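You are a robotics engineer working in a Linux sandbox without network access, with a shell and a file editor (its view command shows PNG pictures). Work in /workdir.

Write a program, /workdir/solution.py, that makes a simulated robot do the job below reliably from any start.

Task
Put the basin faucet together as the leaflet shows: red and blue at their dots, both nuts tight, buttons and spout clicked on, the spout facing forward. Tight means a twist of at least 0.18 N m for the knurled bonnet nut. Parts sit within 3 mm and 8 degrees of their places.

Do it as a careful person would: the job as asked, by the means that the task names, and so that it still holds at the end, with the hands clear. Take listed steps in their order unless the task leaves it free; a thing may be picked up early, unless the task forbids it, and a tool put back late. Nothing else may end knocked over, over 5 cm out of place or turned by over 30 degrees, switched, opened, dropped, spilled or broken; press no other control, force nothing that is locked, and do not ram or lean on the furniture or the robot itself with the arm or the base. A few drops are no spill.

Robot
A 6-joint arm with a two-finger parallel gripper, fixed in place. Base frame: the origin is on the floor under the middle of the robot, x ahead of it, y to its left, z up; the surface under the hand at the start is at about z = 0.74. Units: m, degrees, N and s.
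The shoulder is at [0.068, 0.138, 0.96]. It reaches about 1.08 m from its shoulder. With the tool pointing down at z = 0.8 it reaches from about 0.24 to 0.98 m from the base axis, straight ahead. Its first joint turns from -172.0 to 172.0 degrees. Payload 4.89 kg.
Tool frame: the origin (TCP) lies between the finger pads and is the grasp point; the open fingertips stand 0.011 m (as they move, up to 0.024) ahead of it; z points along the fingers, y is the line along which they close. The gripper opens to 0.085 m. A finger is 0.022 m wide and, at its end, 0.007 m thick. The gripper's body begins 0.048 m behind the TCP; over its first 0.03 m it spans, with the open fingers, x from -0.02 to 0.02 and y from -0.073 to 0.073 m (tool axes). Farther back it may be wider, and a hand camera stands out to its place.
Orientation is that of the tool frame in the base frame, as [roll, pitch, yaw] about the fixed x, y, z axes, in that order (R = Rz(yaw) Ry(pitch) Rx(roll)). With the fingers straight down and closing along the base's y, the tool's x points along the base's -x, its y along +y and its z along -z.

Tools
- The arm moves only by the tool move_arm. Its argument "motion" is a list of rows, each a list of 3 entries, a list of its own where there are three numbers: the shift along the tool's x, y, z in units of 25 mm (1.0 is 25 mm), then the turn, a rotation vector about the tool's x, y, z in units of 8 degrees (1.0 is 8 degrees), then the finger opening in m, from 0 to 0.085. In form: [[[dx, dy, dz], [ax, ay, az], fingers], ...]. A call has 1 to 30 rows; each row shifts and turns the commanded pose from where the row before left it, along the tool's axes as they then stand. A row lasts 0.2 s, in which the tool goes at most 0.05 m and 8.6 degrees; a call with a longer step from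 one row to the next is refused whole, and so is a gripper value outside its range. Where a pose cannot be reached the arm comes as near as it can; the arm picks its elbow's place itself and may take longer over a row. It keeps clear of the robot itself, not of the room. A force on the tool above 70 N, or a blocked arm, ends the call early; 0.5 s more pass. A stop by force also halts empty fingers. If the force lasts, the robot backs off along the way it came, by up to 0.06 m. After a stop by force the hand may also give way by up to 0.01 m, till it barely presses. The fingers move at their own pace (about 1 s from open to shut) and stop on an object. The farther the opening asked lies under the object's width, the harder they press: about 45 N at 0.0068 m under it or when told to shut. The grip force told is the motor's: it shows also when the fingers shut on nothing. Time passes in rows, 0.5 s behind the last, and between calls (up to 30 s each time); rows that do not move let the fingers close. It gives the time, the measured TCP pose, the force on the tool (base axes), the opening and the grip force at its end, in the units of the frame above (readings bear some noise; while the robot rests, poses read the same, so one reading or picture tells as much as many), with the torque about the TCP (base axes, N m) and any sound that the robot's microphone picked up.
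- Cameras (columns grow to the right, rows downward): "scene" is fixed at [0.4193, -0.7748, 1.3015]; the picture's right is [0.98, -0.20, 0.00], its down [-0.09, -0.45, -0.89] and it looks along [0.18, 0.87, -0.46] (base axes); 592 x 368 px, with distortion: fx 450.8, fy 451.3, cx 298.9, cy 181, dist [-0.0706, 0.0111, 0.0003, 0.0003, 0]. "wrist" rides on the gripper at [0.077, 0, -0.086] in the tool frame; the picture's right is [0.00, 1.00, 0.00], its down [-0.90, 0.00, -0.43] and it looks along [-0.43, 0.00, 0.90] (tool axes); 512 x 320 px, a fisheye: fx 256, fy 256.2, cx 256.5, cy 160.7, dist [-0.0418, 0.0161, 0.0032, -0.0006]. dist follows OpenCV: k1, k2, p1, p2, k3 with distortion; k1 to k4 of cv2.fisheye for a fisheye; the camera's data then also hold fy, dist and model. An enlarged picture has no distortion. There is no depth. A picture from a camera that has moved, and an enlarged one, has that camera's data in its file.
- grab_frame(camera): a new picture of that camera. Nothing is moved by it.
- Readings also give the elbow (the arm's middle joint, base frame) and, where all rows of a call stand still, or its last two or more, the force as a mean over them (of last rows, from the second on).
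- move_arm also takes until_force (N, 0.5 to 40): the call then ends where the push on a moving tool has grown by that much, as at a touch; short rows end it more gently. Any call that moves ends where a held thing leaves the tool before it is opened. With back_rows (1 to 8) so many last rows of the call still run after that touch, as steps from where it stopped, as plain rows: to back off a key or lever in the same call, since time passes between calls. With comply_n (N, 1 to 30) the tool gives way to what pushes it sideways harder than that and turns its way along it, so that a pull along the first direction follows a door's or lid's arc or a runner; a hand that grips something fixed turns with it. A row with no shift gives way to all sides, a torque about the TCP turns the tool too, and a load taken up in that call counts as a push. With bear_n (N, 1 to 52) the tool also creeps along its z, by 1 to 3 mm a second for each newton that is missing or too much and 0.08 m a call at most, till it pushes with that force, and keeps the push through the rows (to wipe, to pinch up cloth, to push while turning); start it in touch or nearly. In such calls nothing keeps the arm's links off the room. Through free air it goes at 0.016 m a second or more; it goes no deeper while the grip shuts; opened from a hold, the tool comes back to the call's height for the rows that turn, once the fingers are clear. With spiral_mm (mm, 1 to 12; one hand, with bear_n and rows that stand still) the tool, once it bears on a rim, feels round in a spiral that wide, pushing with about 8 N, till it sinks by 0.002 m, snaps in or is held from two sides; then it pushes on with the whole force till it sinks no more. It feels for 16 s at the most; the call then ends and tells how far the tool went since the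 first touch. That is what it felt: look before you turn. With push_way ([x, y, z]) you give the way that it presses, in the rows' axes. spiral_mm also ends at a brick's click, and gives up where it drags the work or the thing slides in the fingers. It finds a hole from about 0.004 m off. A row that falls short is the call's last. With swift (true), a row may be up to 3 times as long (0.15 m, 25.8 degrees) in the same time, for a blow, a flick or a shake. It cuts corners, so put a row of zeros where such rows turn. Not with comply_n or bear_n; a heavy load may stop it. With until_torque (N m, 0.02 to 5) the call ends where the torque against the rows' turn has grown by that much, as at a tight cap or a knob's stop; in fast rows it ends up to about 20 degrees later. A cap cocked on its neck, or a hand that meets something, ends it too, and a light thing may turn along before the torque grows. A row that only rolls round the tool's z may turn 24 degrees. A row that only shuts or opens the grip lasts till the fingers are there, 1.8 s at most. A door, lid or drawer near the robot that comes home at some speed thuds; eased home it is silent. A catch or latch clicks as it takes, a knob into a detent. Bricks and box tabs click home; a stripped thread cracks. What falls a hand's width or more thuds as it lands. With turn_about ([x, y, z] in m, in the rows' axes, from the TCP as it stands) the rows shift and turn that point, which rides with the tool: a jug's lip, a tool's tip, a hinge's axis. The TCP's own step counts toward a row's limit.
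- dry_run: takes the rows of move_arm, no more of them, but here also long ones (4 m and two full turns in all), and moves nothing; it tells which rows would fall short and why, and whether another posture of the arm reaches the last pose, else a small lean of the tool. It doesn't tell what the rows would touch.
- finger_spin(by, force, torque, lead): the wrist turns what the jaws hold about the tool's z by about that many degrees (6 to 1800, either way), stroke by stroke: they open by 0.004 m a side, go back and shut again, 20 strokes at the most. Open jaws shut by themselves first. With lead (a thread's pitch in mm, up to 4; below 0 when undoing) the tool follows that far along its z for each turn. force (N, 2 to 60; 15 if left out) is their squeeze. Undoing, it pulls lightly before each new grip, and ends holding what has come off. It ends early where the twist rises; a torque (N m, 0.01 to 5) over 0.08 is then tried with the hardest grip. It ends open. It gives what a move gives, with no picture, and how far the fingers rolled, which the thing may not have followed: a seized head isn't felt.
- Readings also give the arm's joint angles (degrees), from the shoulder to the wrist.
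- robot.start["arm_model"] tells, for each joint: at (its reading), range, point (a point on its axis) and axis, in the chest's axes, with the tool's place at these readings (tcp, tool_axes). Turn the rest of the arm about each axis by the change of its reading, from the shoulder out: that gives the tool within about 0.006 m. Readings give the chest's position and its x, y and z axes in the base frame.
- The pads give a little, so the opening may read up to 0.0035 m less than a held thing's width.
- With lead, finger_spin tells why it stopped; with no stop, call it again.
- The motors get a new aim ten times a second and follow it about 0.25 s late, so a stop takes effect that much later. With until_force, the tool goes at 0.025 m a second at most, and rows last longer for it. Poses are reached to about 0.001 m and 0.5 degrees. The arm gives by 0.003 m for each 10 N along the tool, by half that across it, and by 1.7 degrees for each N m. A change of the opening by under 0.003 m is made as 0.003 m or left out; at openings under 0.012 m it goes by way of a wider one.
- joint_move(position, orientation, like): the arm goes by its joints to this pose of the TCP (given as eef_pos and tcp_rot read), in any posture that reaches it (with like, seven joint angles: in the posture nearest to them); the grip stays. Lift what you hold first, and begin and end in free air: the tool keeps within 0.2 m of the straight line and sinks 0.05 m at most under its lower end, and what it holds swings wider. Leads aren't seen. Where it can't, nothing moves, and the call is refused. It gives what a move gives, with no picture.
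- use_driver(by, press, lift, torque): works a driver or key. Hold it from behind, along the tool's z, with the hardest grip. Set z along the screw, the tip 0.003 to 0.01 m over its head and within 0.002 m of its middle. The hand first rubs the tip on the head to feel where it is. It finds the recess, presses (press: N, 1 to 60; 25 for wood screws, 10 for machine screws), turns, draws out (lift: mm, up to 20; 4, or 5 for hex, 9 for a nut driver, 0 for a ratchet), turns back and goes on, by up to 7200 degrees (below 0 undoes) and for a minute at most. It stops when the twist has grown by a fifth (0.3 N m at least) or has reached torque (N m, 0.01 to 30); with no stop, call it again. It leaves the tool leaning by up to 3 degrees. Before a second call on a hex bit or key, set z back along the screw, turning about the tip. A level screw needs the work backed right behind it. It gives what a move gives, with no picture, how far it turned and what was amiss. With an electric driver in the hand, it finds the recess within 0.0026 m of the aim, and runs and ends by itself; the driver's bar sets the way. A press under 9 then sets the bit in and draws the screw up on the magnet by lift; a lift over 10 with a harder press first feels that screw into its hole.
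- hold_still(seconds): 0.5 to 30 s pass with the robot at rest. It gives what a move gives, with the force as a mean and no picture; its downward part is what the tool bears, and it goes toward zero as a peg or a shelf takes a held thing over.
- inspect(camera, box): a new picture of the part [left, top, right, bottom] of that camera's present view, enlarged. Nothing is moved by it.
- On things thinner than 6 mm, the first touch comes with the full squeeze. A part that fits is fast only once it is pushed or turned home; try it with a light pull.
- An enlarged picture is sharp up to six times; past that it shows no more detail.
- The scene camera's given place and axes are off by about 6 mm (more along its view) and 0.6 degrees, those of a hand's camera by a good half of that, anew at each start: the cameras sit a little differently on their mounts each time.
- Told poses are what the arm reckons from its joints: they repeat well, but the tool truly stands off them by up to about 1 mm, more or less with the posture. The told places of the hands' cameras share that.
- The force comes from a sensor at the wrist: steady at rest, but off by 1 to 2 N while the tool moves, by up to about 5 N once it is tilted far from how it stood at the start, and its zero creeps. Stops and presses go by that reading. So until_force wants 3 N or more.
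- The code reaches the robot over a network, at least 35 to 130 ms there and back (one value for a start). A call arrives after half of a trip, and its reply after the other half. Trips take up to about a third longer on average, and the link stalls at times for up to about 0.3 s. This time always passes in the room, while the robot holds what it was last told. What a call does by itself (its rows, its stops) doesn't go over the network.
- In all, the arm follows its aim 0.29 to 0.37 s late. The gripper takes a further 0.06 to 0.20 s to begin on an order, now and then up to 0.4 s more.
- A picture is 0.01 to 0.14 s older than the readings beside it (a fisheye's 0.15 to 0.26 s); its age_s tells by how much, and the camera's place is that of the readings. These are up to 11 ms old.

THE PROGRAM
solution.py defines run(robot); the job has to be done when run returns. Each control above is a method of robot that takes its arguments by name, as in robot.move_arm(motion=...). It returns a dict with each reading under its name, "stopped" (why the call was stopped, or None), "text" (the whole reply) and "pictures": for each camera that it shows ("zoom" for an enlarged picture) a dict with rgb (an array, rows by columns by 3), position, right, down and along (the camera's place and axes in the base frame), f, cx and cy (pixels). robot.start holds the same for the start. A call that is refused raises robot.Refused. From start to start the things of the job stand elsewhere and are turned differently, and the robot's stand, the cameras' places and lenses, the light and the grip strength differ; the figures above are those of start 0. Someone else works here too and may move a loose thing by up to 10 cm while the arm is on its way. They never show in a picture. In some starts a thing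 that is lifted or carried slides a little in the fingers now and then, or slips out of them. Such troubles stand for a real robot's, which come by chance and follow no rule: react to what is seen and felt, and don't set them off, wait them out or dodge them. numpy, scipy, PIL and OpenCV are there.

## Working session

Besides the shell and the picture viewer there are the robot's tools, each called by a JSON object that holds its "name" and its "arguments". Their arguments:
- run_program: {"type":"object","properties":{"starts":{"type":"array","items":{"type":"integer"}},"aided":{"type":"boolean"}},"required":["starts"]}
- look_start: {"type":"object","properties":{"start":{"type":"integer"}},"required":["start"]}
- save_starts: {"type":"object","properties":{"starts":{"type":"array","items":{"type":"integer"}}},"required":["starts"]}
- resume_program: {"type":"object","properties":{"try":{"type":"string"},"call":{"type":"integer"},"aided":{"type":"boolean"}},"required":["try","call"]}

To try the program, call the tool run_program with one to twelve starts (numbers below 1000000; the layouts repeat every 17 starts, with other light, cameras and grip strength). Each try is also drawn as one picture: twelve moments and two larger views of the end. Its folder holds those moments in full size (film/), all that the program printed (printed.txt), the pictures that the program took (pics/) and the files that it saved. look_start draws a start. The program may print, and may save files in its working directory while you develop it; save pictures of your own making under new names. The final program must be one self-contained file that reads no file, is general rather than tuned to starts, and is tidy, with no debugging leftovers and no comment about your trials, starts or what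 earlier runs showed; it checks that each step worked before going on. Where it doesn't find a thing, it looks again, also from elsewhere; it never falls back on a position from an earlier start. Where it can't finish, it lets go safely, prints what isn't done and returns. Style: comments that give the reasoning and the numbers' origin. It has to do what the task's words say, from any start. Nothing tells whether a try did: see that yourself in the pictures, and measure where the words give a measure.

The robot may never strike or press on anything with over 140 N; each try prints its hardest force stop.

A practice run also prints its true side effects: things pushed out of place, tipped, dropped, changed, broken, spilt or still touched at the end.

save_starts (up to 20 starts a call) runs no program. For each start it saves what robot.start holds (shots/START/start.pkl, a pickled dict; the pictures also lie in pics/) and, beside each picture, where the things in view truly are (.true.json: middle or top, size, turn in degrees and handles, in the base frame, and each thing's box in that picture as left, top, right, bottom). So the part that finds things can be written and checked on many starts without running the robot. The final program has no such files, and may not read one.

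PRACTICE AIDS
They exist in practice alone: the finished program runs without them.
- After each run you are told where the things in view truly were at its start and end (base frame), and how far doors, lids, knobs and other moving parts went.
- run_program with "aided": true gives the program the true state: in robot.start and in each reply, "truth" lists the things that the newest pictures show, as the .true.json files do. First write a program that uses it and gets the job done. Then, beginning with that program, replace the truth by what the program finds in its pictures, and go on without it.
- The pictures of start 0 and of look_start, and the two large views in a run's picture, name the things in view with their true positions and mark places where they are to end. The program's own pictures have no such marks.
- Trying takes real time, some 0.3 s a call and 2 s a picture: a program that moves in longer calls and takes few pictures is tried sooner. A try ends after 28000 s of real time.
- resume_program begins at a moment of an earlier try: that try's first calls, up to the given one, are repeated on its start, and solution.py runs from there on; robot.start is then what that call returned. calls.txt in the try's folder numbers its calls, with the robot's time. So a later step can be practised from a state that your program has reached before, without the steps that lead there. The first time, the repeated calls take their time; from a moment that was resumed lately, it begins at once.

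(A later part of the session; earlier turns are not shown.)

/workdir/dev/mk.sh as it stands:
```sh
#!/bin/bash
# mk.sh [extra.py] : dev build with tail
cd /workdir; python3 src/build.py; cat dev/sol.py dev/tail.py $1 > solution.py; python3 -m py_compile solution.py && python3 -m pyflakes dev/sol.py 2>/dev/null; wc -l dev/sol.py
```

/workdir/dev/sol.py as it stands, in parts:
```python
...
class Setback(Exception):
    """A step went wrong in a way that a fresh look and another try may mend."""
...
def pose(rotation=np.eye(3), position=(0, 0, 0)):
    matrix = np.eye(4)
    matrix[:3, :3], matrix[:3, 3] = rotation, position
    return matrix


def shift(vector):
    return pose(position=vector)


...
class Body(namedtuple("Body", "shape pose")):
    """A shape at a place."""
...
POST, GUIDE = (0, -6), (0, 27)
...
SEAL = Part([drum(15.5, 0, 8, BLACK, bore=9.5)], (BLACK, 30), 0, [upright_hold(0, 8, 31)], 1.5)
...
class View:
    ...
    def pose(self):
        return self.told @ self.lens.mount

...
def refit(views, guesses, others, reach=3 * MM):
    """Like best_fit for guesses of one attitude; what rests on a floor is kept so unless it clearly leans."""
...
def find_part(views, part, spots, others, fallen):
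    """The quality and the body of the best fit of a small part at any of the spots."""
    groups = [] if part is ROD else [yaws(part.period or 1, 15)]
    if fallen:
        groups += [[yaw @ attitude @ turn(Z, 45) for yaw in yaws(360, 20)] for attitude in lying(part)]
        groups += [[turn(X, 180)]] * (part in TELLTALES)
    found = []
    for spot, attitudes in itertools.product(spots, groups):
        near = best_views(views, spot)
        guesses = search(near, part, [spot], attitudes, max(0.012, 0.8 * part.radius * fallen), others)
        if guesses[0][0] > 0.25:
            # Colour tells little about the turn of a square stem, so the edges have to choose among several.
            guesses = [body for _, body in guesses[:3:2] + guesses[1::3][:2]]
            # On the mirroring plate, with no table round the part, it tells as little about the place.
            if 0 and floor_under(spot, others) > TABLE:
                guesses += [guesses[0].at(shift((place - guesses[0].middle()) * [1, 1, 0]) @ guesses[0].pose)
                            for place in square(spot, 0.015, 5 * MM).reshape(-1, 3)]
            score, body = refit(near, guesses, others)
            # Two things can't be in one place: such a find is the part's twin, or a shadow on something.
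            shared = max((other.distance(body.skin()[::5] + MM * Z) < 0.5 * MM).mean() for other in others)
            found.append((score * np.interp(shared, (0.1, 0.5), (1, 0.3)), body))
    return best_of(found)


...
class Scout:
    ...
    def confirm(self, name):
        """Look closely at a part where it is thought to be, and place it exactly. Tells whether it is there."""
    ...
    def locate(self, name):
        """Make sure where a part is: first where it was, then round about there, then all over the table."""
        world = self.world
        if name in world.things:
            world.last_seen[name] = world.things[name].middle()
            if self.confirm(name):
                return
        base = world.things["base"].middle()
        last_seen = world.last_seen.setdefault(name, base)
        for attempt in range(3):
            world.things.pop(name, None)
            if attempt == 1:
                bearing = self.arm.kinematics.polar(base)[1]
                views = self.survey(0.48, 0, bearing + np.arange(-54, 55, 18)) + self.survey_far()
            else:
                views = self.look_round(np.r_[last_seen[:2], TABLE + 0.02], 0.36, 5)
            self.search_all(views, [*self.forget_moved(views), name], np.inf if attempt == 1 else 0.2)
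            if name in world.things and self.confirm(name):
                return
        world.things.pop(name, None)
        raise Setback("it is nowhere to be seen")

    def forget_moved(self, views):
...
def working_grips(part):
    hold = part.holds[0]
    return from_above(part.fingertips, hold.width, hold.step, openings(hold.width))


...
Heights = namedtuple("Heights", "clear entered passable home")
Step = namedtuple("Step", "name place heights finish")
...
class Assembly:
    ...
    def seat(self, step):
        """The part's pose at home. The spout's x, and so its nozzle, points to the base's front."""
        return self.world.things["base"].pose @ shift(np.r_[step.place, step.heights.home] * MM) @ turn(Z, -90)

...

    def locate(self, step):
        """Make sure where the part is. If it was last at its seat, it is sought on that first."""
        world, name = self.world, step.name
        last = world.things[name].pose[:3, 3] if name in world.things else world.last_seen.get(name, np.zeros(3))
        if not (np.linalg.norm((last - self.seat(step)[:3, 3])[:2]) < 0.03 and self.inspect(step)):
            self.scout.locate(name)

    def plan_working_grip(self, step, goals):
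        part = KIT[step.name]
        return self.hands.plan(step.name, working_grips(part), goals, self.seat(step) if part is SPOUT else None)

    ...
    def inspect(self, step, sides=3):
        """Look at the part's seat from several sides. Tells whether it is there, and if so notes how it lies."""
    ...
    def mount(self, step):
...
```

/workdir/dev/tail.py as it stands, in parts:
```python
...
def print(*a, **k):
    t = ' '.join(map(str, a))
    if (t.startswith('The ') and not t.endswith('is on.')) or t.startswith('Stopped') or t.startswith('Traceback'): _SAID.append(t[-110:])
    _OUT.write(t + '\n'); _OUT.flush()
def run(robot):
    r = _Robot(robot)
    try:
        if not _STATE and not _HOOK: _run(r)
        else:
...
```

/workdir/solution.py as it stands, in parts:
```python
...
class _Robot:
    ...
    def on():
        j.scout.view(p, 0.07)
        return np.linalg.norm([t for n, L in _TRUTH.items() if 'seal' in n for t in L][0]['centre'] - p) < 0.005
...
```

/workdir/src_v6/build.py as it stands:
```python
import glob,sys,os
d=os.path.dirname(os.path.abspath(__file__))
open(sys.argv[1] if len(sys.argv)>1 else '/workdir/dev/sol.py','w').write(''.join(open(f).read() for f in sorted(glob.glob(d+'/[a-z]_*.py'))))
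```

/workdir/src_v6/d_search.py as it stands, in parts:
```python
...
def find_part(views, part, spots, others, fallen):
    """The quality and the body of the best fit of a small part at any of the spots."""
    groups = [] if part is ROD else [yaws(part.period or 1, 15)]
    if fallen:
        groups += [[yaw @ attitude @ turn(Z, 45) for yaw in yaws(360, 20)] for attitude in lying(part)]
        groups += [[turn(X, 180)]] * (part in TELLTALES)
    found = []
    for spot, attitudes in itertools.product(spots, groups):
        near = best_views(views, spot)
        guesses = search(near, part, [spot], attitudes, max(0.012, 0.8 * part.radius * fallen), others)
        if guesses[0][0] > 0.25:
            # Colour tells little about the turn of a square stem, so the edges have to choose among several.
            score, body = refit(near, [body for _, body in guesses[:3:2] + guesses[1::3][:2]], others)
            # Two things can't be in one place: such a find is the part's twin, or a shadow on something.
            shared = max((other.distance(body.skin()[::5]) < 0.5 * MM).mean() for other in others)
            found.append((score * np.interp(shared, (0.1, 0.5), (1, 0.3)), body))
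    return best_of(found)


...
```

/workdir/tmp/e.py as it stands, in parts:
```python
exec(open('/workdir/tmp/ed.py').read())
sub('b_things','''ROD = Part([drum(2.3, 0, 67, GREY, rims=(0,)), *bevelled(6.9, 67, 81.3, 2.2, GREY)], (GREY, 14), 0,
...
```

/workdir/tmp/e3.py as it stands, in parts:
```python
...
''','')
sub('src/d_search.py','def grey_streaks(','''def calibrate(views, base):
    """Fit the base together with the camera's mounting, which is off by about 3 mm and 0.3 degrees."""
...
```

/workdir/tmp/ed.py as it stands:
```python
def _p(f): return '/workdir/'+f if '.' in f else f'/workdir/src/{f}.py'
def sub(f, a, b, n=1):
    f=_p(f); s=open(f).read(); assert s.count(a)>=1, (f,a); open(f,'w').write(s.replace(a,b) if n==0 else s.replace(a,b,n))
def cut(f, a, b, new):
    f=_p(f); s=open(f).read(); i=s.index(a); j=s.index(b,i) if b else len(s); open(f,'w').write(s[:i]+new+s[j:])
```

```bash
cd /workdir; cat > tmp/e1.py <<'EOF'
exec(open('/workdir/tmp/ed.py').read())
cut('d_search', "            guesses = [body for _, body in guesses[:3:2]", "            # Two things can't", '''            score, body = refit(near, [body for _, body in guesses[:3:2] + guesses[1::3][:2]], others)
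''')
sub('d_search', "            # Two things can't be in one place: such a find is the part's twin, or a shadow on something.\n",
 "            # Two things can't be in one place: such a find is the part's twin, or a shadow on something.\n            # Raised by 1 mm, a part is clear of what it merely rests on.\n")
sub('g_scout', "TABLE + 0.02], 0.36, 5)", "TABLE + 0.02], 0.24 if attempt else 0.36, 5)")
sub('dev/tail.py', "    _OUT.write(t + '\\n'); _OUT.flush()\n", "    _OUT.write(t + '\\n'); _OUT.flush()\n    if 'nowhere' in t and sum('nowhere' in s for s in _SAID) > _NOWHERE and not t.startswith('Trace'): raise RuntimeError('lost') from None\n_NOWHERE = 2\n")
EOF
python3 tmp/e1.py; grep -n -m3 -E "The seal|confirm:seal -> False" runs/059_start291/trace.txt | cut -c1-150;  grep -B14 -m1 "confirm:seal -> False" runs/059_start291/trace.txt | grep -v "  fit" | cut -c1-120
cat > tmp/x.py <<'EOF'
_NOWHERE = 0
_STATE = '/workdir/runs/052_start%s/state_seal.pkl' % sorted(os.listdir('/workdir/runs'))[-1][-3:]
def _HOOK(j):
    step = Step("seal", POST, Heights(72, 62, 36.5, 34.5), j.push_over)
    j.world.things['seal'] = Body(SEAL, shift(0.023 * Z) @ j.seat(step))
    j.hands.grip = working_grips(SEAL)[0]
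    j.mount(step)
EOF
dev/mk.sh tmp/x.py
```

```text
54: 329.2 #162 p45 confirm:seal -> False <seal [607.97 273.94   4.  ] up1.00 yaw0 err[-0.   0.9 -0. ]>
66: 409.9 #195 p56 confirm:seal -> False <seal [487.12 453.16  45.5 ] up0.00 yaw-146 err[ 35.1   5.2 -13.5]>
79: 522.5 #252 p75 confirm:seal -> False <seal [448.64 460.84  45.5 ] up0.00 yaw-23 err[ -3.4  12.8 -13.5]>
 256.3 #118 p34 feel:14 -> False held@[ 195.59 -138.06   49.5 ] F[-0.6 -0.5 -0.4] w0.0233 g3.3  
 261.2 #121 p35 check_held: ->  [ 1.23 -0.11 24.84] axis[ -0.    0.  -57.3] <seal [448.61 448.93  76.46] up1.00 yaw16 er
 266.0 #123 p35 feel:3,0.001 -> True held@[ 1.46 -5.31 60.56] F[-0.4 -0.2 -0.6] w0.0233 g3.5  in row 14: the force on th
 269.8 #127 p36 feel:3,0.001 -> False tip 60.7 F[-0.3 -0.1 -0.3] w0.0271 g0.0  
 274.2 #131 p37 feel:3,0.001 -> False tip 58.8 F[-0.2 -0.1 -0.2] w0.03 g0.1  
 281.9 #139 p39  unload: ->  held@[ 0.3  -5.89 56.76] F[0.4 0.2 0.3] w0.0245 g0.1  
 285.3 #140 p39  feel:14 -> False held@[  0.39  -6.27 105.96] F[-0.4 -0.4 -0.7] w0.024 g0.1  
 294.9 #142 p39  feel:4,0.002 -> False held@[ 196.11 -136.97   -0.14] F[-0.7 -0.2 -0.3] w0.024 g0.0  
 299.7 #144 p39   feel:12 -> False tip 52.3 F[-0.5 -0.1 -0.9] w0.0492 g0.0  
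 329.2 #162 p45 confirm:seal -> False <seal [607.97 273.94   4.  ] up1.00 yaw0 err[-0.   0.9 -0. ]>
2077 dev/sol.py
```

{"name": "resume_program", "arguments": {"try": "052_start291", "call": 100, "aided": true}}

```text
start 291: the program ran to its end; ended at 467 s after 116 calls; force stops 0; side effects: none; picture: runs/060_start291/film.png
truly, at the start (base frame, m): red valve cartridge middle [0.746, 0.441, 0.77], turned 50.0 degrees; chrome valve cover middle [0.095, 0.629, 0.76], turned -65.0 degrees; cross handle middle [0.193, 0.44, 0.748], turned -142.0 degrees; blue valve cartridge middle [0.347, 0.767, 0.77], turned 100.0 degrees; chrome valve cover middle [0.604, 0.535, 0.76], turned -89.0 degrees; cross handle middle [0.705, 0.237, 0.748], turned -93.0 degrees; black spout seal middle [0.609, 0.274, 0.744], turned 139.0 degrees; drain lift rod middle [0.262, 0.671, 0.793], turned -25.0 degrees; knurled bonnet nut middle [0.071, 0.443, 0.748], turned 78.0 degrees; red index button middle [0.248, 0.546, 0.746], turned 127.0 degrees; knurled bonnet nut middle [0.678, 0.489, 0.748], turned -30.0 degrees; blue index button middle [0.534, 0.526, 0.746], turned -132.0 degrees; faucet spout middle [0.366, 0.614, 0.76], turned -26.0 degrees; spout rest middle [0.338, 0.635, 0.768], turned -25.0 degrees
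truly, at the end (base frame, m): red valve cartridge middle [0.746, 0.441, 0.77], turned 50.0 degrees; chrome valve cover middle [0.095, 0.629, 0.76], turned -65.0 degrees; cross handle middle [0.193, 0.44, 0.748], turned -142.0 degrees; blue valve cartridge middle [0.347, 0.767, 0.77], turned 100.0 degrees; chrome valve cover middle [0.604, 0.535, 0.76], turned -89.0 degrees; cross handle middle [0.705, 0.237, 0.748], turned -93.0 degrees; black spout seal middle [0.448, 0.449, 0.779], turned 120.0 degrees; drain lift rod middle [0.262, 0.671, 0.793], turned -25.0 degrees; knurled bonnet nut middle [0.071, 0.443, 0.748], turned 78.0 degrees; red index button middle [0.248, 0.546, 0.746], turned 127.0 degrees; knurled bonnet nut middle [0.678, 0.489, 0.748], turned -30.0 degrees; blue index button middle [0.534, 0.526, 0.746], turned -132.0 degrees; faucet spout middle [0.366, 0.614, 0.76], turned -26.0 degrees; spout rest middle [0.338, 0.635, 0.768], turned -25.0 degrees; leaflet middle [0.76, 0.69, 0.873], turned -19.0 degrees

END mounted 1 t 466.9 calls 188 pics 28 cpu 51
```

{"name": "resume_program", "arguments": {"try": "052_start298", "call": 100, "aided": true}}

```text
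start 298: the program ran to its end; ended at 618 s after 187 calls; force stops 0; side effects: none; picture: runs/061_start298/film.png
truly, at the start (base frame, m): red valve cartridge middle [0.284, 0.563, 0.77], turned -164.0 degrees; chrome valve cover middle [-0.06, 0.652, 0.76], turned -138.0 degrees; cross handle middle [-0.037, 0.897, 0.748], turned 157.0 degrees; blue valve cartridge middle [0.08, 0.625, 0.77], turned 141.0 degrees; chrome valve cover middle [0.638, 0.775, 0.76], turned 37.0 degrees; cross handle middle [0.528, 0.574, 0.748], turned 142.0 degrees; black spout seal middle [0.059, 0.735, 0.744], turned -149.0 degrees; drain lift rod middle [0.05, 0.803, 0.793], turned 7.0 degrees; knurled bonnet nut middle [-0.045, 0.543, 0.748], turned 24.0 degrees; knurled bonnet nut middle [0.594, 0.672, 0.748], turned -96.0 degrees; blue index button middle [0.536, 0.794, 0.746], turned 100.0 degrees; faucet spout middle [0.232, 0.804, 0.759], turned -20.0 degrees
truly, at the end (base frame, m): red valve cartridge middle [0.284, 0.562, 0.77], turned -163.0 degrees; chrome valve cover middle [-0.06, 0.652, 0.76], turned -138.0 degrees; cross handle middle [-0.037, 0.897, 0.748], turned 157.0 degrees; blue valve cartridge middle [0.08, 0.625, 0.77], turned 141.0 degrees; chrome valve cover middle [0.638, 0.775, 0.76], turned 37.0 degrees; cross handle middle [0.528, 0.574, 0.748], turned 142.0 degrees; black spout seal middle [0.267, 0.673, 0.779], turned -10.0 degrees; drain lift rod middle [0.05, 0.803, 0.793], turned 7.0 degrees; knurled bonnet nut middle [-0.045, 0.543, 0.748], turned 24.0 degrees; red index button middle [0.119, 0.723, 0.746], turned 32.0 degrees; knurled bonnet nut middle [0.594, 0.672, 0.748], turned -96.0 degrees; blue index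 button middle [0.536, 0.794, 0.746], turned 100.0 degrees; faucet spout middle [0.232, 0.804, 0.759], turned -20.0 degrees; spout rest middle [0.134, 0.813, 0.768], turned 7.0 degrees

END mounted 1 t 618.2 calls 259 pics 51 cpu 93
```

```bash
cd /workdir; cat > tmp/e1.py <<'EOF'
exec(open('/workdir/tmp/ed.py').read())
cut('i_job', "    def locate(self, step):", "    def plan_working_grip", '''    def locate(self, step):
        """Make sure where the part is. Its seat is looked at first if it was last there, and else last."""
        world, name = self.world, step.name
        last = world.things[name].pose[:3, 3] if name in world.things else world.last_seen.get(name, np.zeros(3))
        if np.linalg.norm((last - self.seat(step)[:3, 3])[:2]) < 0.03 and self.inspect(step):
            return
        if not (self.scout.locate(name) or self.inspect(step)):
            raise Setback("it is nowhere to be seen")

''')
sub('g_scout', '''"""Make sure where a part is: first where it was, then round about there, then all over the table."""''',
 '''"""Seek a part where it was, then round about there, then all over the table. Tells whether it was found."""''')
sub('g_scout', '''            if self.confirm(name):
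                return
''', '''            if self.confirm(name):
                return True
''')
sub('g_scout', '''and self.confirm(name):
                return
        world.things.pop(name, None)
        raise Setback("it is nowhere to be seen")
''', '''and self.confirm(name):
                return True
        world.things.pop(name, None)
        return False
''')
EOF
python3 tmp/e1.py; dev/mk.sh tmp/x.py; grep -v "  fit\|plan:seal -> *$" runs/060_start291/trace.txt | cut -c1-140 | head -12
```

```text
2079 dev/sol.py
==== seal #72 cpu 0
 232.2 #81 p3 inspect:seal -> False [ 0.  0. 23.  0.  0.  0.]
 269.4 #99 p9 confirm:seal -> False <seal [448.08 448.2   61.5 ] up1.00 yaw-104 err[-31.9 -13.8  27.5]>
 296.1 #114 p14 search:seal,0.6,0.2 -> 0.728 <seal [480.24 461.86  34.  ] up1.00 yaw-0 err[ 0.2 -0.1 -0. ]>
 312.9 #120 p16 confirm:seal -> True <seal [480.42 462.9   34.  ] up1.00 yaw-0 err[ 0.4  0.9 -0. ]>
 312.9 #120 p16  plan:seal -> Plan(2.44 w0.049 other [ 0.    0.   25.82] z[ 0.  0. -1.]) 
 323.2 #124 p17   feel:7 -> False tip 35.9 F[-0.7  0.   0. ] w0.0492 g0.1  
 324.8 #125 p17  close_on:seal ->  [ 0.77  0.   27.2 ] axis[  0.    0.  -57.3] <seal [480.39 462.92  34.  ] up1.00 yaw0 err[ 0.4  0.9 -0. ]>
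 328.8 #126 p17  feel:14 -> False held@[27.42 15.67 78.6 ] F[-0.9  0.  -1.1] w0.0228 g4.0  
 333.7 #129 p18  check_held: ->  [ 0.48  0.19 27.12] axis[ -0.     0.04 -57.3 ] <seal [486.96 266.36  29.48] up1.00 yaw-30 err[1.  0.4 0.5]>
 338.6 #131 p18  feel:4,0.002 -> True held@[  79.29 -173.68   -0.42] F[-0.5  0.1 -0.6] w0.0233 g3.9  in row 15: the force on the tool change
 343.6 #133 p18   feel:12 -> False tip 54.9 F[-0.7  0.3 -0.5] w0.0487 g0.1  
```

{"name": "resume_program", "arguments": {"try": "059_start291", "call": 144, "aided": true}}

```text
start 291: the program ran to its end; ended at 482 s after 79 calls; force stops 0; side effects: none; picture: runs/062_start291/film.png
truly, at the start (base frame, m): red valve cartridge middle [0.746, 0.441, 0.77], turned 50.0 degrees; chrome valve cover middle [0.095, 0.629, 0.76], turned -65.0 degrees; cross handle middle [0.193, 0.44, 0.748], turned -142.0 degrees; blue valve cartridge middle [0.347, 0.767, 0.77], turned 100.0 degrees; chrome valve cover middle [0.604, 0.535, 0.76], turned -89.0 degrees; cross handle middle [0.705, 0.237, 0.748], turned -93.0 degrees; black spout seal middle [0.609, 0.274, 0.744], turned 139.0 degrees; drain lift rod middle [0.262, 0.671, 0.793], turned -25.0 degrees; knurled bonnet nut middle [0.071, 0.443, 0.748], turned 78.0 degrees; red index button middle [0.248, 0.546, 0.746], turned 127.0 degrees; knurled bonnet nut middle [0.678, 0.489, 0.748], turned -30.0 degrees; blue index button middle [0.534, 0.526, 0.746], turned -132.0 degrees; faucet spout middle [0.366, 0.614, 0.76], turned -26.0 degrees; spout rest middle [0.338, 0.635, 0.768], turned -25.0 degrees
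truly, at the end (base frame, m): red valve cartridge middle [0.746, 0.441, 0.77], turned 50.0 degrees; chrome valve cover middle [0.095, 0.629, 0.76], turned -65.0 degrees; cross handle middle [0.193, 0.44, 0.748], turned -142.0 degrees; blue valve cartridge middle [0.347, 0.767, 0.77], turned 100.0 degrees; chrome valve cover middle [0.604, 0.535, 0.76], turned -89.0 degrees; cross handle middle [0.705, 0.237, 0.748], turned -93.0 degrees; black spout seal middle [0.448, 0.449, 0.779], turned 151.0 degrees; drain lift rod middle [0.262, 0.671, 0.793], turned -25.0 degrees; knurled bonnet nut middle [0.071, 0.443, 0.748], turned 78.0 degrees; red index button middle [0.248, 0.546, 0.746], turned 127.0 degrees; knurled bonnet nut middle [0.678, 0.489, 0.748], turned -30.0 degrees; blue index button middle [0.534, 0.526, 0.746], turned -132.0 degrees; faucet spout middle [0.366, 0.614, 0.76], turned -26.0 degrees; spout rest middle [0.338, 0.635, 0.768], turned -25.0 degrees; leaflet middle [0.76, 0.69, 0.873], turned -19.0 degrees

END mounted 1 t 482.3 calls 151 pics 15 cpu 39
```

```bash
cd /workdir; grep -v "plan:seal -> *$" runs/062_start291/trace.txt | cut -c1-140 | head -24
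```

```text
==== seal #72 cpu 0
 300.7 #73 p0  unload: ->  tip 52.2 F[-0.5  0.1 -1. ] w0.0492 g0.2  
 305.1 #75 p0  feel:12 -> False tip 101.7 F[-0.6 -0.2 -0.6] w0.0492 g0.2  
            fit inspect (0.528,<seal [448.34 448.4   38.89] up1.00 yaw-104 err[ -3.7   0.4 -20.1]>)
            fit inspect (0.705,<seal [451.25 448.43  57.26] up0.74 yaw-99 err[-0.8  0.4 -1.7]>)
 319.6 #84 p3 inspect:seal -> True [ -0.06   0.49  19.8  -39.69 -14.43  -0.63]
 319.6 #84 p3  plan:seal -> Plan(3.37 w0.049 other [ 1.65 -2.85 26.43] z[ 0.07 -0.11 -0.99]) 
            fit close_on (0.852,<seal [450.77 448.12  57.26] up0.74 yaw-99 err[-1.2  0.1 -1.7]>)
 337.4 #88 p4   feel:7 -> False tip 55.4 F[-1.6  0.3  0.3] w0.0492 g0.0  
 339.7 #89 p4  close_on:seal ->  [-6.79  0.   26.37] axis[  7.48   0.   -56.81] <seal [451.22 448.46  57.28] up0.74 yaw-99 err[-0.8  0.5 -1.
 343.4 #90 p4  feel:14 -> False held@[ 15.74   4.89 101.42] F[-1.9  0.3 -0.5] w0.0216 g6.3  
            fit check_held (0.573,<None [485.81 265.91  29.23] up1.00 yaw-120>)
            fit check_held (0.578,<None [485.93 265.97  29.44] up1.00 yaw-120>)
 348.4 #93 p5  check_held: ->  [-6.76  0.   26.6 ] axis[  7.48  -0.01 -56.81] <seal [485.81 265.91  29.23] up1.00 yaw-120 err[-0.2 -0.1 -1.8
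 353.6 #95 p5  feel:4,0.002 -> True held@[  80.08 -174.27   -1.77] F[-0.7  0.1  0.5] w0.0211 g5.2  in row 16: the force on the tool changed 
 358.4 #97 p5   feel:12 -> False tip 53.3 F[-0.5 -0.1 -0.8] w0.0487 g0.1  
 358.4 #97 p5 set_aside:seal ->  
            fit refit (0.789,<seal [486.68 265.99   4.  ] up1.00 yaw-120 err[-0.3 -0.  -0. ]>)
 366.6 #103 p7 confirm:seal -> True <seal [486.68 265.99   4.  ] up1.00 yaw-120 err[-0.3 -0.  -0. ]>
 366.6 #103 p7 plan:seal -> Plan(0.57 w0.049 work [ 0.    0.   24.82] z[ 0.  0. -1.]) 
            fit close_on (0.797,<seal [486.74 265.81   4.  ] up1.00 yaw-120 err[-0.3 -0.2 -0. ]>)
 382.7 #107 p8  feel:7 -> False tip 3.9 F[-0.2  0.1  0.1] w0.0487 g0.0  
 384.3 #108 p8 close_on:seal ->  [-0.07  0.   24.9 ] axis[  0.    0.  -57.3] <seal [486.63 266.02   4.  ] up1.00 yaw-120 err[-0.4  0.   0. ]
 387.6 #109 p8 feel:14 -> False held@[  80.6  -174.14   50.  ] F[-0.5 -0.2 -1.1] w0.0247 g2.5  
```

```bash
cd /workdir; wc -l src/[a-z]_*.py; cat dev/mk.sh; cat dev/tail.py; cat src/build.py
```

```text
   278 src/a_geometry.py
   141 src/b_things.py
   229 src/c_vision.py
   292 src/d_search.py
   204 src/e_arm.py
    98 src/f_world.py
   232 src/g_scout.py
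   293 src/h_hands.py
   312 src/i_job.py
  2079 total
#!/bin/bash
# mk.sh [extra.py] : dev build with tail
cd /workdir; python3 src/build.py; cat dev/sol.py dev/tail.py $1 > solution.py; python3 -m py_compile solution.py && python3 -m pyflakes dev/sol.py 2>/dev/null; wc -l dev/sol.py


# ---- development tail
import pickle, time, traceback, os
np.set_printoptions(precision=2, suppress=True, linewidth=200)
_LOG, _TRUTH, _CTX, _JOB, _CALLS = [], {}, [], [], [0]
_NAMES = {id(v): k.split()[-1] for k, v in KIT.items()} | {id(BASE): 'base', id(REST): 'rest'}
def _fmt(x):
    if isinstance(x, Body):
        s = f"<{_NAMES.get(id(x.shape))} {(x.middle()-[0,0,TABLE])*1e3} up{x.pose[2,2]:.2f} yaw{heading(x.pose[:3,0]):.0f}"
        T = [t for n, L in _TRUTH.items() for t in L if {'cartridge':'cartridge','rod':'rod','rest':'rest','spout':'faucet spout'}.get(_NAMES.get(id(x.shape)), _NAMES.get(id(x.shape), '?')) in n]
        if T: s += f" err{min((((carry(x.pose, np.array([0.0485, 0, 0.052])) if x.shape is SPOUT else x.middle())-t['centre'])*1e3 for t in T), key=np.linalg.norm).round(1)}"
        return s + ">"
    if isinstance(x, Plan): return f"Plan({x.cost:.2f} w{x.grip.opening} {'work' if x.grip.working else 'other'} {untwist(x.grip.pose)[:3]*1e3} z{x.grip.pose[:3,2]})"
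    if isinstance(x, Step): return x.name
    if isinstance(x, (float, np.floating)): return f"{x:.3g}"
    if isinstance(x, tuple) and len(x) == 2: return f"({_fmt(x[0])},{_fmt(x[1])})"
    if isinstance(x, (str, bool, int, np.bool_)): return str(x)
    return ''
def _trace(owner, name, after=None, quiet=False):
    f = getattr(owner, name) if owner else globals()[name]
    def g(*a, **k):
        _CTX.append(name + ':' + ','.join(filter(None, map(_fmt, a)))[:40]); t0 = time.process_time(); n0 = len(_LOG)
        try: r = f(*a, **k)
        finally: label = _CTX.pop()
        arm = _JOB[0].arm
        if not quiet: print(f"{arm.reply['time_s']:6.1f} #{_CALLS[0]} p{len(_LOG)} {' '*len(_CTX)}{label} -> {_fmt(r)} {after(_JOB[0], *a) if after else ''}", flush=True)
        return r
    setattr(owner, name, g) if owner else globals().__setitem__(name, g)
def _state(j, *a):
    arm = j.arm; s = f"F{arm.force} w{arm.width} g{arm.reply['finger_force']} {'CLICKED' * arm.clicked} {(arm.reply['stopped'] or '')[8:50]}"
    if arm.held and 'base' in j.world.things: s = f"held@{carry(inverse(j.world.things['base'].pose), (arm.tool @ arm.held.pose)[:3,3])*1e3} " + s
    else: s = f"tip {(arm.tool[2,3]-TABLE-fingertip(arm.width))*1e3:.1f} " + s
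    return s
def _held(j, *a):
    h = j.arm.held
    return f"{untwist(h.pose)[:3]*1e3} axis{h.pose[:3,2]*57.3} {_fmt(h.at(j.arm.tool @ h.pose))}"
_trace(Scout, 'find_base', lambda j, *a: f"{untwist(j.world.things['base'].pose)[[0,1,5]]*[1e3,1e3,57.3]} mount {untwist(j.scout.lens.mount)*1e3}")
_trace(Scout, 'search', lambda j, s, v, n, *a: _fmt(j.world.things.get(n)))
_trace(Scout, 'confirm', lambda j, s, n: _fmt(j.world.things.get(n)))
_trace(Hands, 'plan'); _trace(Hands, 'close_on', _held); _trace(Hands, 'check_held', _held); _trace(Hands, 'set_aside'); _trace(Hands, 'let_go', quiet=True)
_trace(Arm, 'feel', _state); _trace(Arm, 'bear', _state); _trace(Arm, 'unload', _state)
for _n in ('refit', 'find_spout', 'base_guess'): _trace(None, _n, quiet=_n == 'refit')
_bf = best_fit
def best_fit(*a, **k):
    r = _bf(*a, **k)
    c = [x.split(':')[0] for x in _CTX]
    if c and (c[-1] in ('close_on', 'inspect', 'check_held') or c[-2:] == ['confirm', 'refit']): print('            fit', c[-1], _fmt(r))
    return r
_trace(Assembly, 'inspect', lambda j, s, st, *a: f"{untwist(inverse(j.seat(st)) @ j.world.things[st.name].pose)*[1e3,1e3,1e3,57.3,57.3,57.3] if st.name in j.world.things else None}")
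_trace(Assembly, 'screw_down', _state); _trace(Hands, 'clear', quiet=True)
_pic = Arm.picture
def _picture(self, *a):
    z = _pic(self, *a); j = _JOB[0]
    _LOG.append(dict(z, rgb=cv2.imencode('.png', z['rgb'], [cv2.IMWRITE_PNG_COMPRESSION, 3])[1], tool=self.tool, w=round(self.width, 3), ctx=list(_CTX), truth={k: list(v) for k, v in _TRUTH.items()}, t=self.reply['time_s'],
                     things={k: b.pose for k, b in j.world.things.items()}, held=self.held and self.held.pose, lens=j.scout.lens and (j.scout.lens.mount, j.scout.lens.green)))
    return z
Arm.picture = _picture
class _Robot:
    def __init__(s, r): s.r, s.start, s.Refused = r, r.start, r.Refused
    def __getattr__(s, n):
        def call(**k):
            r = getattr(s.r, n)(**k); _CALLS[0] += 1
            new = {}
            for t in r.get('truth') or []: new.setdefault(t['name'], []).append(t)
            if n == 'inspect':
                for k_, L in new.items():
                    old = [o for o in _TRUTH.get(k_, []) if all(np.linalg.norm(np.subtract(o['centre'], t['centre'])) > 0.03 for t in L)]
                    _TRUTH[k_] = L + old[:3]
            if n == 'finger_spin': print('            spin', r['eef_pos'], r.get('fingers rolled'), r['stopped'], r.get('heard'))
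            elif r.get('heard') or (r.get('stopped') and 'as much as was asked' not in r['stopped']): print('            !!', n, r.get('heard'), r['stopped'])
            return r
        return call
_mount = Assembly.mount
def _dump(self, name):
    w = self.world
    pickle.dump(dict(last_seen=dict(w.last_seen), things={k: b.pose for k, b in w.things.items()}, mounted=set(w.mounted), table={k: (v.astype(np.float32) if v.dtype == float else v) for k, v in w.table.__dict__.items()}, lens=(self.scout.lens.mount, self.scout.lens.green), start=self.arm.robot.start, call=_CALLS[0]),
                open(f"state_{name.replace(' ', '_')}.pkl", 'wb'))
def _mount2(self, step):
    _dump(self, step.name)
    print(f"==== {step.name} #{_CALLS[0]} cpu {time.process_time():.0f}")
    return _mount(self, step)
Assembly.mount = _mount2
_init = Assembly.__init__
def _init2(self, robot): _JOB.append(self); _init(self, robot)
Assembly.__init__ = _init2
def _shape(n): return {'base': BASE, 'rest': REST}.get(n) or KIT[n]
def _load(j, S):
    w = j.world; w.things = {k: Body(_shape(k), p) for k, p in S['things'].items()}; w.mounted = S['mounted']; w.last_seen = S.get('last_seen', {})
    w.table = Table.__new__(Table); w.table.__dict__ = S['table']; j.scout.lens = Lens(S['lens'][1]); j.scout.lens.mount = S['lens'][0]
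_run = run
import builtins
_SAID = []; _OUT = open('trace.txt', 'w')
def print(*a, **k):
    t = ' '.join(map(str, a))
    if (t.startswith('The ') and not t.endswith('is on.')) or t.startswith('Stopped') or t.startswith('Traceback'): _SAID.append(t[-110:])
    _OUT.write(t + '\n'); _OUT.flush()
    if 'nowhere' in t and sum('nowhere' in s for s in _SAID) > _NOWHERE and not t.startswith('Trace'): raise RuntimeError('lost') from None
_NOWHERE = 2
def run(robot):
    r = _Robot(robot)
    try:
        if not _STATE and not _HOOK: _run(r)
        else:
            S = pickle.load(open(_STATE, 'rb')) if _STATE else None
            j = Assembly.__new__(Assembly)
            if S:
                now = r.start; r.start = S['start']; j.__init__(r); j.arm.note(now, resync=True); j.arm.opening = min(j.arm.width, 0.085); _load(j, S); _CALLS[0] = S['call']
            else: j.__init__(r); j.scout.open_up()
            if _HOOK: _HOOK(j)
            else:
                for step in j.steps():
                    if step.name not in j.world.mounted: j.mount(step)
    except Exception: print('Traceback ' + traceback.format_exc()[-1500:])
    for i in range(0, len(_LOG), 80): pickle.dump(_LOG[i:i+80], open(f'log{i//80}.pkl', 'wb'))
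    builtins.print('; '.join(_SAID)[-600:])
    builtins.print(f"END mounted {len(_JOB[0].world.mounted)} t {_JOB[0].arm.reply['time_s']} calls {_CALLS[0]} pics {len(_LOG)} cpu {time.process_time():.0f}")
_HOOK = _STATE = None
import glob,sys,os
d=os.path.dirname(os.path.abspath(__file__))
open(sys.argv[1] if len(sys.argv)>1 else '/workdir/dev/sol.py','w').write(''.join(open(f).read() for f in sorted(glob.glob(d+'/[a-z]_*.py'))))
```

```bash
cd /workdir; cat src/i_job.py
```

```text
# ------------------------------------------------------------------ the job

# Heights of a part's foot over the table, in mm: clear of all that stands at its seat, past
# the last ledge on which it can catch on its way down, the most that passes for home, and home.
Heights = namedtuple("Heights", "clear entered passable home")
Step = namedtuple("Step", "name place heights finish")

# Push fits take 45 N at most, and 52 N is all that the arm can bear on them with. The
# arm is a spring that lets fly when a fit gives way, so the push grows in small steps.
PUSHES = (12, 19, 26, 33, 40, 46, 52, 52)


class Assembly:
    """The leaflet's steps: each is tried till a look at the result bears it out."""

    def __init__(self, robot):
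        self.arm = Arm(robot)
        self.world = World(self.arm.kinematics)
        self.scout = Scout(self.arm, self.world)
        self.hands = Hands(self.arm, self.world, self.scout)
        self.silent = set()

    def steps(self):
        base = self.world.things["base"]
        views = self.scout.look_round(carry(base.pose, np.r_[0, DOTS[0][1], 21] * MM), 0.26, 2)
        dots = [square(carry(base.pose, np.r_[dot, 21] * MM), 3 * MM, MM) for dot in DOTS]
        redness = [paint_share(views, dot, RED).mean() - paint_share(views, dot, BLUE).mean() for dot in dots]
        if abs(redness[0] - redness[1]) < 0.2:
            raise Setback("the red and the blue dot are not to be seen")
        valves = dict(zip(("hot", "cold"), SOCKETS if redness[0] > redness[1] else SOCKETS[::-1]))
        layers = (("cartridge", Heights(66, 49.5, 37.2, 35), self.push_home),
                  ("nut", Heights(104, 52.5, 45.8, 44.4), self.screw_down),
                  ("cover", Heights(104, 32.5, 32, 30), self.leave),
                  ("handle", Heights(104, 75.5, 74.5, 72.8), self.leave),
                  ("button", Heights(106, 93, 92, 90), self.click_on))
        return [*(Step(f"{side} {kind}", socket, heights, finish)
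                  for kind, heights, finish in layers for side, socket in valves.items()),
                Step("seal", POST, Heights(72, 62, 36.5, 34.5), self.push_over),
                Step("spout", POST, Heights(72, 50, 45, 42.5), self.swing_and_click),
                Step("lift rod", GUIDE, Heights(66, 38, 34.5, 32), self.leave)]

    def seat(self, step):
        """The part's pose at home. The spout's x, and so its nozzle, points to the base's front."""
        return self.world.things["base"].pose @ shift(np.r_[step.place, step.heights.home] * MM) @ turn(Z, -90)

    def seats(self, step):
        """The poses at which the part may be put on, each with a cost."""
        part = KIT[step.name]
        if part is SPOUT:
            # It swivels till it clicks, so it may go on askew if the hand needs the room beside a valve.
            return [(self.seat(step) @ turn(Z, yaw), abs(yaw) / 300) for yaw in range(-50, 51, 10)]
        return [(self.seat(step) @ yaw, 0) for yaw in yaws(360, part.period or 30)]

    def is_on(self, step):
        """Whether the part has been put on its seat, home or not."""
        body = self.world.things[step.name]
        # The seal swivels on the post's tip as on a ball.
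        aside, tilt = (4, 40) if body.shape is SEAL else (6, 12)
        return (np.linalg.norm((body.pose - self.seat(step))[:2, 3]) < aside * MM and angle(body.pose[:3, 2], Z) < tilt
                and height_of(body.pose) < step.heights.clear - 6)

    def locate(self, step):
        """Make sure where the part is. Its seat is looked at first if it was last there, and else last."""
        world, name = self.world, step.name
        last = world.things[name].pose[:3, 3] if name in world.things else world.last_seen.get(name, np.zeros(3))
        if np.linalg.norm((last - self.seat(step)[:3, 3])[:2]) < 0.03 and self.inspect(step):
            return
        if not (self.scout.locate(name) or self.inspect(step)):
            raise Setback("it is nowhere to be seen")

    def plan_working_grip(self, step, goals):
        part = KIT[step.name]
        return self.hands.plan(step.name, working_grips(part), goals, self.seat(step) if part is SPOUT else None)

    def bring(self, step):
        """Put the part on its seat from wherever it lies, and keep hold of it."""
        name, part, hands = step.name, KIT[step.name], self.hands
        # What lies upside down and far away has to be set aside three times.
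        for _ in range(4):
            self.locate(step)
            if self.is_on(step):
                return
            body = self.world.things[name]
            plan = upright(body) and self.plan_working_grip(step, self.seats(step))
            if not plan and part in (SPOUT, ROD):
                plan = hands.plan(name, other_grips(part, [body.pose, self.seat(step)]), self.seats(step))
            if plan:
                hands.close_on(name, plan.grip)
                hands.lift(plumb=plan.grip.working and part is not SPOUT)
                hands.hover(plan.goal, (step.heights.clear - step.heights.home) * MM)
                return self.work_down(step)
            hands.set_aside(name)
        raise Setback("it could not be brought into a good grip")

    def work_down(self, step):
        """Lower the held part. Where it stops, push lightly, then feel round for the way in, then rock it."""
        arm, hands = self.arm, self.hands
        if arm.held.shape is SEAL:
            # Its hole is squeezed too narrow for the post, so it is only set on the post's tip, 59 mm up.
            arm.feel(shift((59 - height_of(hands.held_pose())) * MM * Z) @ arm.aim, 4, 2 * MM)
            return
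        spiral = functools.partial(arm.bear, 10, spiral_mm=3)
        remedies = [lambda: arm.bear(10), spiral, spiral, lambda: self.rock(2), spiral, lambda: self.rock(3), spiral]
        while True:
            way = max(height_of(hands.held_pose()) - step.heights.home + 6, 3)
            if not arm.feel(shift(-way * MM * Z) @ arm.aim, 4, 2 * MM):
                raise Setback("it finds nothing to rest on")
            if height_of(hands.held_pose()) < step.heights.entered:
                return
            if not remedies:
                raise Setback("it does not go on")
            remedies.pop(0)()
            arm.unload()

    def rock(self, degrees):
        """Bear on the held part while it is tilted and twisted to and fro about its foot."""
        foot = self.hands.held_pose()[:3, 3]
        turns = [turn(axis, side * degrees) for side in (1, -1) for axis in (X, Y, 1.5 * Z)] + [np.eye(4)]
        self.arm.bear(12, [about(foot, rock) @ self.arm.aim for rock in turns for _ in range(3)])

    def release(self, step):
        self.hands.let_go(step.name)
        if not (self.inspect(step) and self.is_on(step)):
            raise Setback("it did not stay on its seat")

    def hold(self, step):
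        """Have the part, which is on its seat, in the working grip and as far down as it goes freely."""
        arm, hands = self.arm, self.hands
        if arm.held and hands.grip.working:
            return
        if arm.held:
            self.release(step)
        plan = self.plan_working_grip(step, [(self.world.things[step.name].pose, 0)])
        if not plan:
            raise Setback("there is no room to take hold of it")
        hands.close_on(step.name, plan.grip)
        self.work_down(step)

    def press(self, done):
        """Bear down ever harder till it is done, and a step harder to be sure."""
        arm, width, sure = self.arm, self.arm.width, False
        for force in PUSHES:
            arm.bear(force)
            if sure:
                break
            if "passed its limit" in str(arm.reply["stopped"]) or arm.width > width + 1.4 * MM:
                raise Setback("the fingers are slipping off it")
            sure = done()
        arm.unload()

    def touch_top(self, step, top, width):
        """Set the empty fingertips, width apart, on the part's top, which lies at least so many mm over the table."""
        self.world.things[step.name] = Body(KIT[step.name], self.seat(step))
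        # The fingers pass closer to the post than a plan allows, so they are planned for a little wider.
        grips = from_above((top - step.heights.home) * MM, width + 3 * MM, 15, [(width + 3 * MM, 0)])
        plan = self.hands.plan(step.name, grips, [(self.seat(step), 0)])
        if not plan:
            raise Setback("there is no room to press on it")
        self.hands.touch(self.seat(step), plan.grip._replace(opening=width))

    # The ways to finish a step. Each begins with the part on its seat.

    def leave(self, step):
        """Covers, handles and the rod just rest in their places."""
        if not self.arm.held:
            self.hold(step)
        self.hands.let_go(step.name)

    def push_home(self, step):
        """The pads slip at some 20 N; the fingertips then push on the cartridge's neck, 37 mm over its foot."""
        self.hold(step)
        self.press(lambda: height_of(self.arm.fingertips()) < step.heights.home + 37.5)
        self.hands.let_go(step.name, self.seat(step))

    def screw_down(self, step):
        """0.25 N m leaves a good margin over the 0.18 asked for. The thread has three turns of 1.75 mm."""
        arm = self.arm
        self.hold(step)
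        self.world.things[step.name], arm.held = Body(NUT, self.seat(step)), None
        for _ in range(4):
            arm.note(arm.robot.finger_spin(by=1080, force=15, torque=0.25, lead=1.75), resync=True)
            if stopped := arm.reply["stopped"]:
                break
        arm.opening = arm.width
        self.hands.withdraw()
        if "rose to the torque" not in str(stopped):
            raise Setback("it does not get tight")

    def click_on(self, step):
        if self.arm.held:
            self.release(step)
        self.touch_top(step, step.heights.home + 10.8, 0)
        self.press(lambda: self.arm.clicked)
        self.hands.withdraw()
        self.demand_click(step)

    def push_over(self, step):
        """Let go on the post's tip, 60 mm up, the seal rounds out but may hang askew.

        Fingertips 12 mm apart can't skid off it; they level it and push it flush
        with the tip. Then they straddle the post and push it the rest of the way.
        """
        arm, top = self.arm, step.heights.home + 8
        if arm.held:
            # Let go at once it may spring off the post, so the fingers first ease off and follow it down.
            seal, arm.held = arm.held, None
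            arm.grip(0.029)
            arm.feel(shift(-2.5 * MM * Z) @ arm.aim, 3, 1 * MM)
            arm.held = seal
            self.release(step)
        if height_of(self.world.things[step.name].middle()) > 56:
            self.touch_top(step, 62.5, 0.012)
            arm.bear(15)
            # A millimetre off centre, it hangs on the post's bevel however hard it is pressed.
            if height_of(arm.fingertips()) > 63.5:
                arm.bear(15, spiral_mm=3)
            arm.unload()
            self.hands.withdraw()
        self.touch_top(step, top, 0.021)
        self.press(lambda: height_of(arm.fingertips()) < top + 2)
        if height_of(arm.fingertips()) < top - 4:
            raise Setback("it is not under the fingertips")
        self.hands.withdraw()

    def swing_and_click(self, step):
        """Once it has clicked the spout no longer swivels, so it is turned to the front first."""
        arm, hands, seat = self.arm, self.hands, self.seat(step)
        self.hold(step)
        # It hangs a little askew on its post, too, which would jam it.
        now = hands.held_pose()
        goal = pose(seat[:3, :3], np.r_[seat[:2, 3], now[2, 3]])
        arm.follow(paced(lambda share: blend(now, goal, share) @ inverse(now) @ arm.aim, 2 * MM),
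                   steer=False, until_force=25)
        self.press(lambda: arm.clicked)
        hands.let_go(step.name, seat)
        self.demand_click(step)

    def demand_click(self, step):
        """A click moves a part by only 2 mm, too little to be sure of by eye, so a silent one gets a second go."""
        if self.arm.clicked:
            return
        if step.name not in self.silent:
            self.silent.add(step.name)
            raise Setback("it has not clicked")
        print(f"No click was heard from the {step.name}, though it was pressed twice with all force.")

    def inspect(self, step, sides=3):
        """Look at the part's seat from several sides. Tells whether it is there, and if so notes how it lies."""
        world, seat, part = self.world, self.seat(step), KIT[step.name]
        others = world.others(step.name)
        views = self.scout.look_round(carry(seat, part.middle) + 0.01 * Z, 2 * part.radius + 0.04,
                                      sides + 2 * (part is SPOUT), others)
        heights = (0, 5) if part is SPOUT else (0, 2, 5, 9, 14, 19, 24)
        guesses = [Body(part, shift(high * MM * Z) @ seat @ yaw) for high in heights for yaw in yaws(part.period or 1, 7.5)]
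        guesses.sort(key=lambda guess: -quality(views, guess, others))
        found = best_fit(views, guesses[:8], others, freedom((1, 1, 3), (3, 3, 10)), (8 if part is SPOUT else 3) * MM)
        if part is SPOUT:
            found = best_fit(views, [found[1]], others, ANY_WAY, 4 * MM)
            if found[0] < SURE:
                found = best_of([found, find_spout(views, world.table, found[1].middle(), others)])
        elif part is SEAL or found[0] < SURE:
            level = seat @ turn(Z, skew_of(found[1].pose, seat, part.period))
            tilts = [turn(axis, degrees) for axis in circle(1, 1) for degrees in (15, 35, 55, 75)[:2 + 2 * (part is SEAL)]]
            guesses = [Body(part, shift(high * MM * Z) @ level @ tilt) for high in (5, 12, 19, 26) for tilt in tilts]
            found = best_of([found, best_fit(views, guesses, others, ANY_WAY, 4 * MM)])
        there = found[0] > credible(part)
        if there:
            world.things[step.name] = found[1]
        return there

    def is_home(self, step):
        """Whether the part was seen at home, with a margin to the task's 3 mm and 8 degrees."""
        (part, place), seat = self.world.things[step.name], self.seat(step)
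        aside = (carry(place, part.middle * Z) - seat[:3, 3])[:2]
        return (np.linalg.norm(aside) < 2.5 * MM and height_of(place) < step.heights.passable
                and angle(place[:3, 2], Z) < 6.5 and abs(skew_of(place, seat, part.period)) < 6.5)

    def check(self, step):
        """Three views can misjudge a height by some mm, so six have to agree before the work is done again."""
        if not any(self.inspect(step, sides) and self.is_home(step) for sides in (3, 6)):
            raise Setback("it does not sit right")

    def mount(self, step):
        self.arm.clicked = False
        for _ in range(8):
            try:
                self.hands.clear(step.name)
                self.bring(step)
                step.finish(step)
                self.check(step)
                self.world.mounted.add(step.name)
                return print(f"The {step.name} is on.")
            except (Setback, self.arm.robot.Refused) as setback:
                print(f"The {step.name}: {setback}.")
                self.world.last_seen[step.name] = self.arm.fingertips()
        self.hands.clear(step.name)
        raise Setback(f"the {step.name} could not be put on")

    def work(self):
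        self.scout.open_up()
        for step in self.steps():
            self.mount(step)


def run(robot):
    assembly = Assembly(robot)
    try:
        assembly.work()
    except (Setback, robot.Refused) as trouble:
        print(f"Stopped: {trouble}. Not done:", ", ".join(name for name in KIT if name not in assembly.world.mounted))
```

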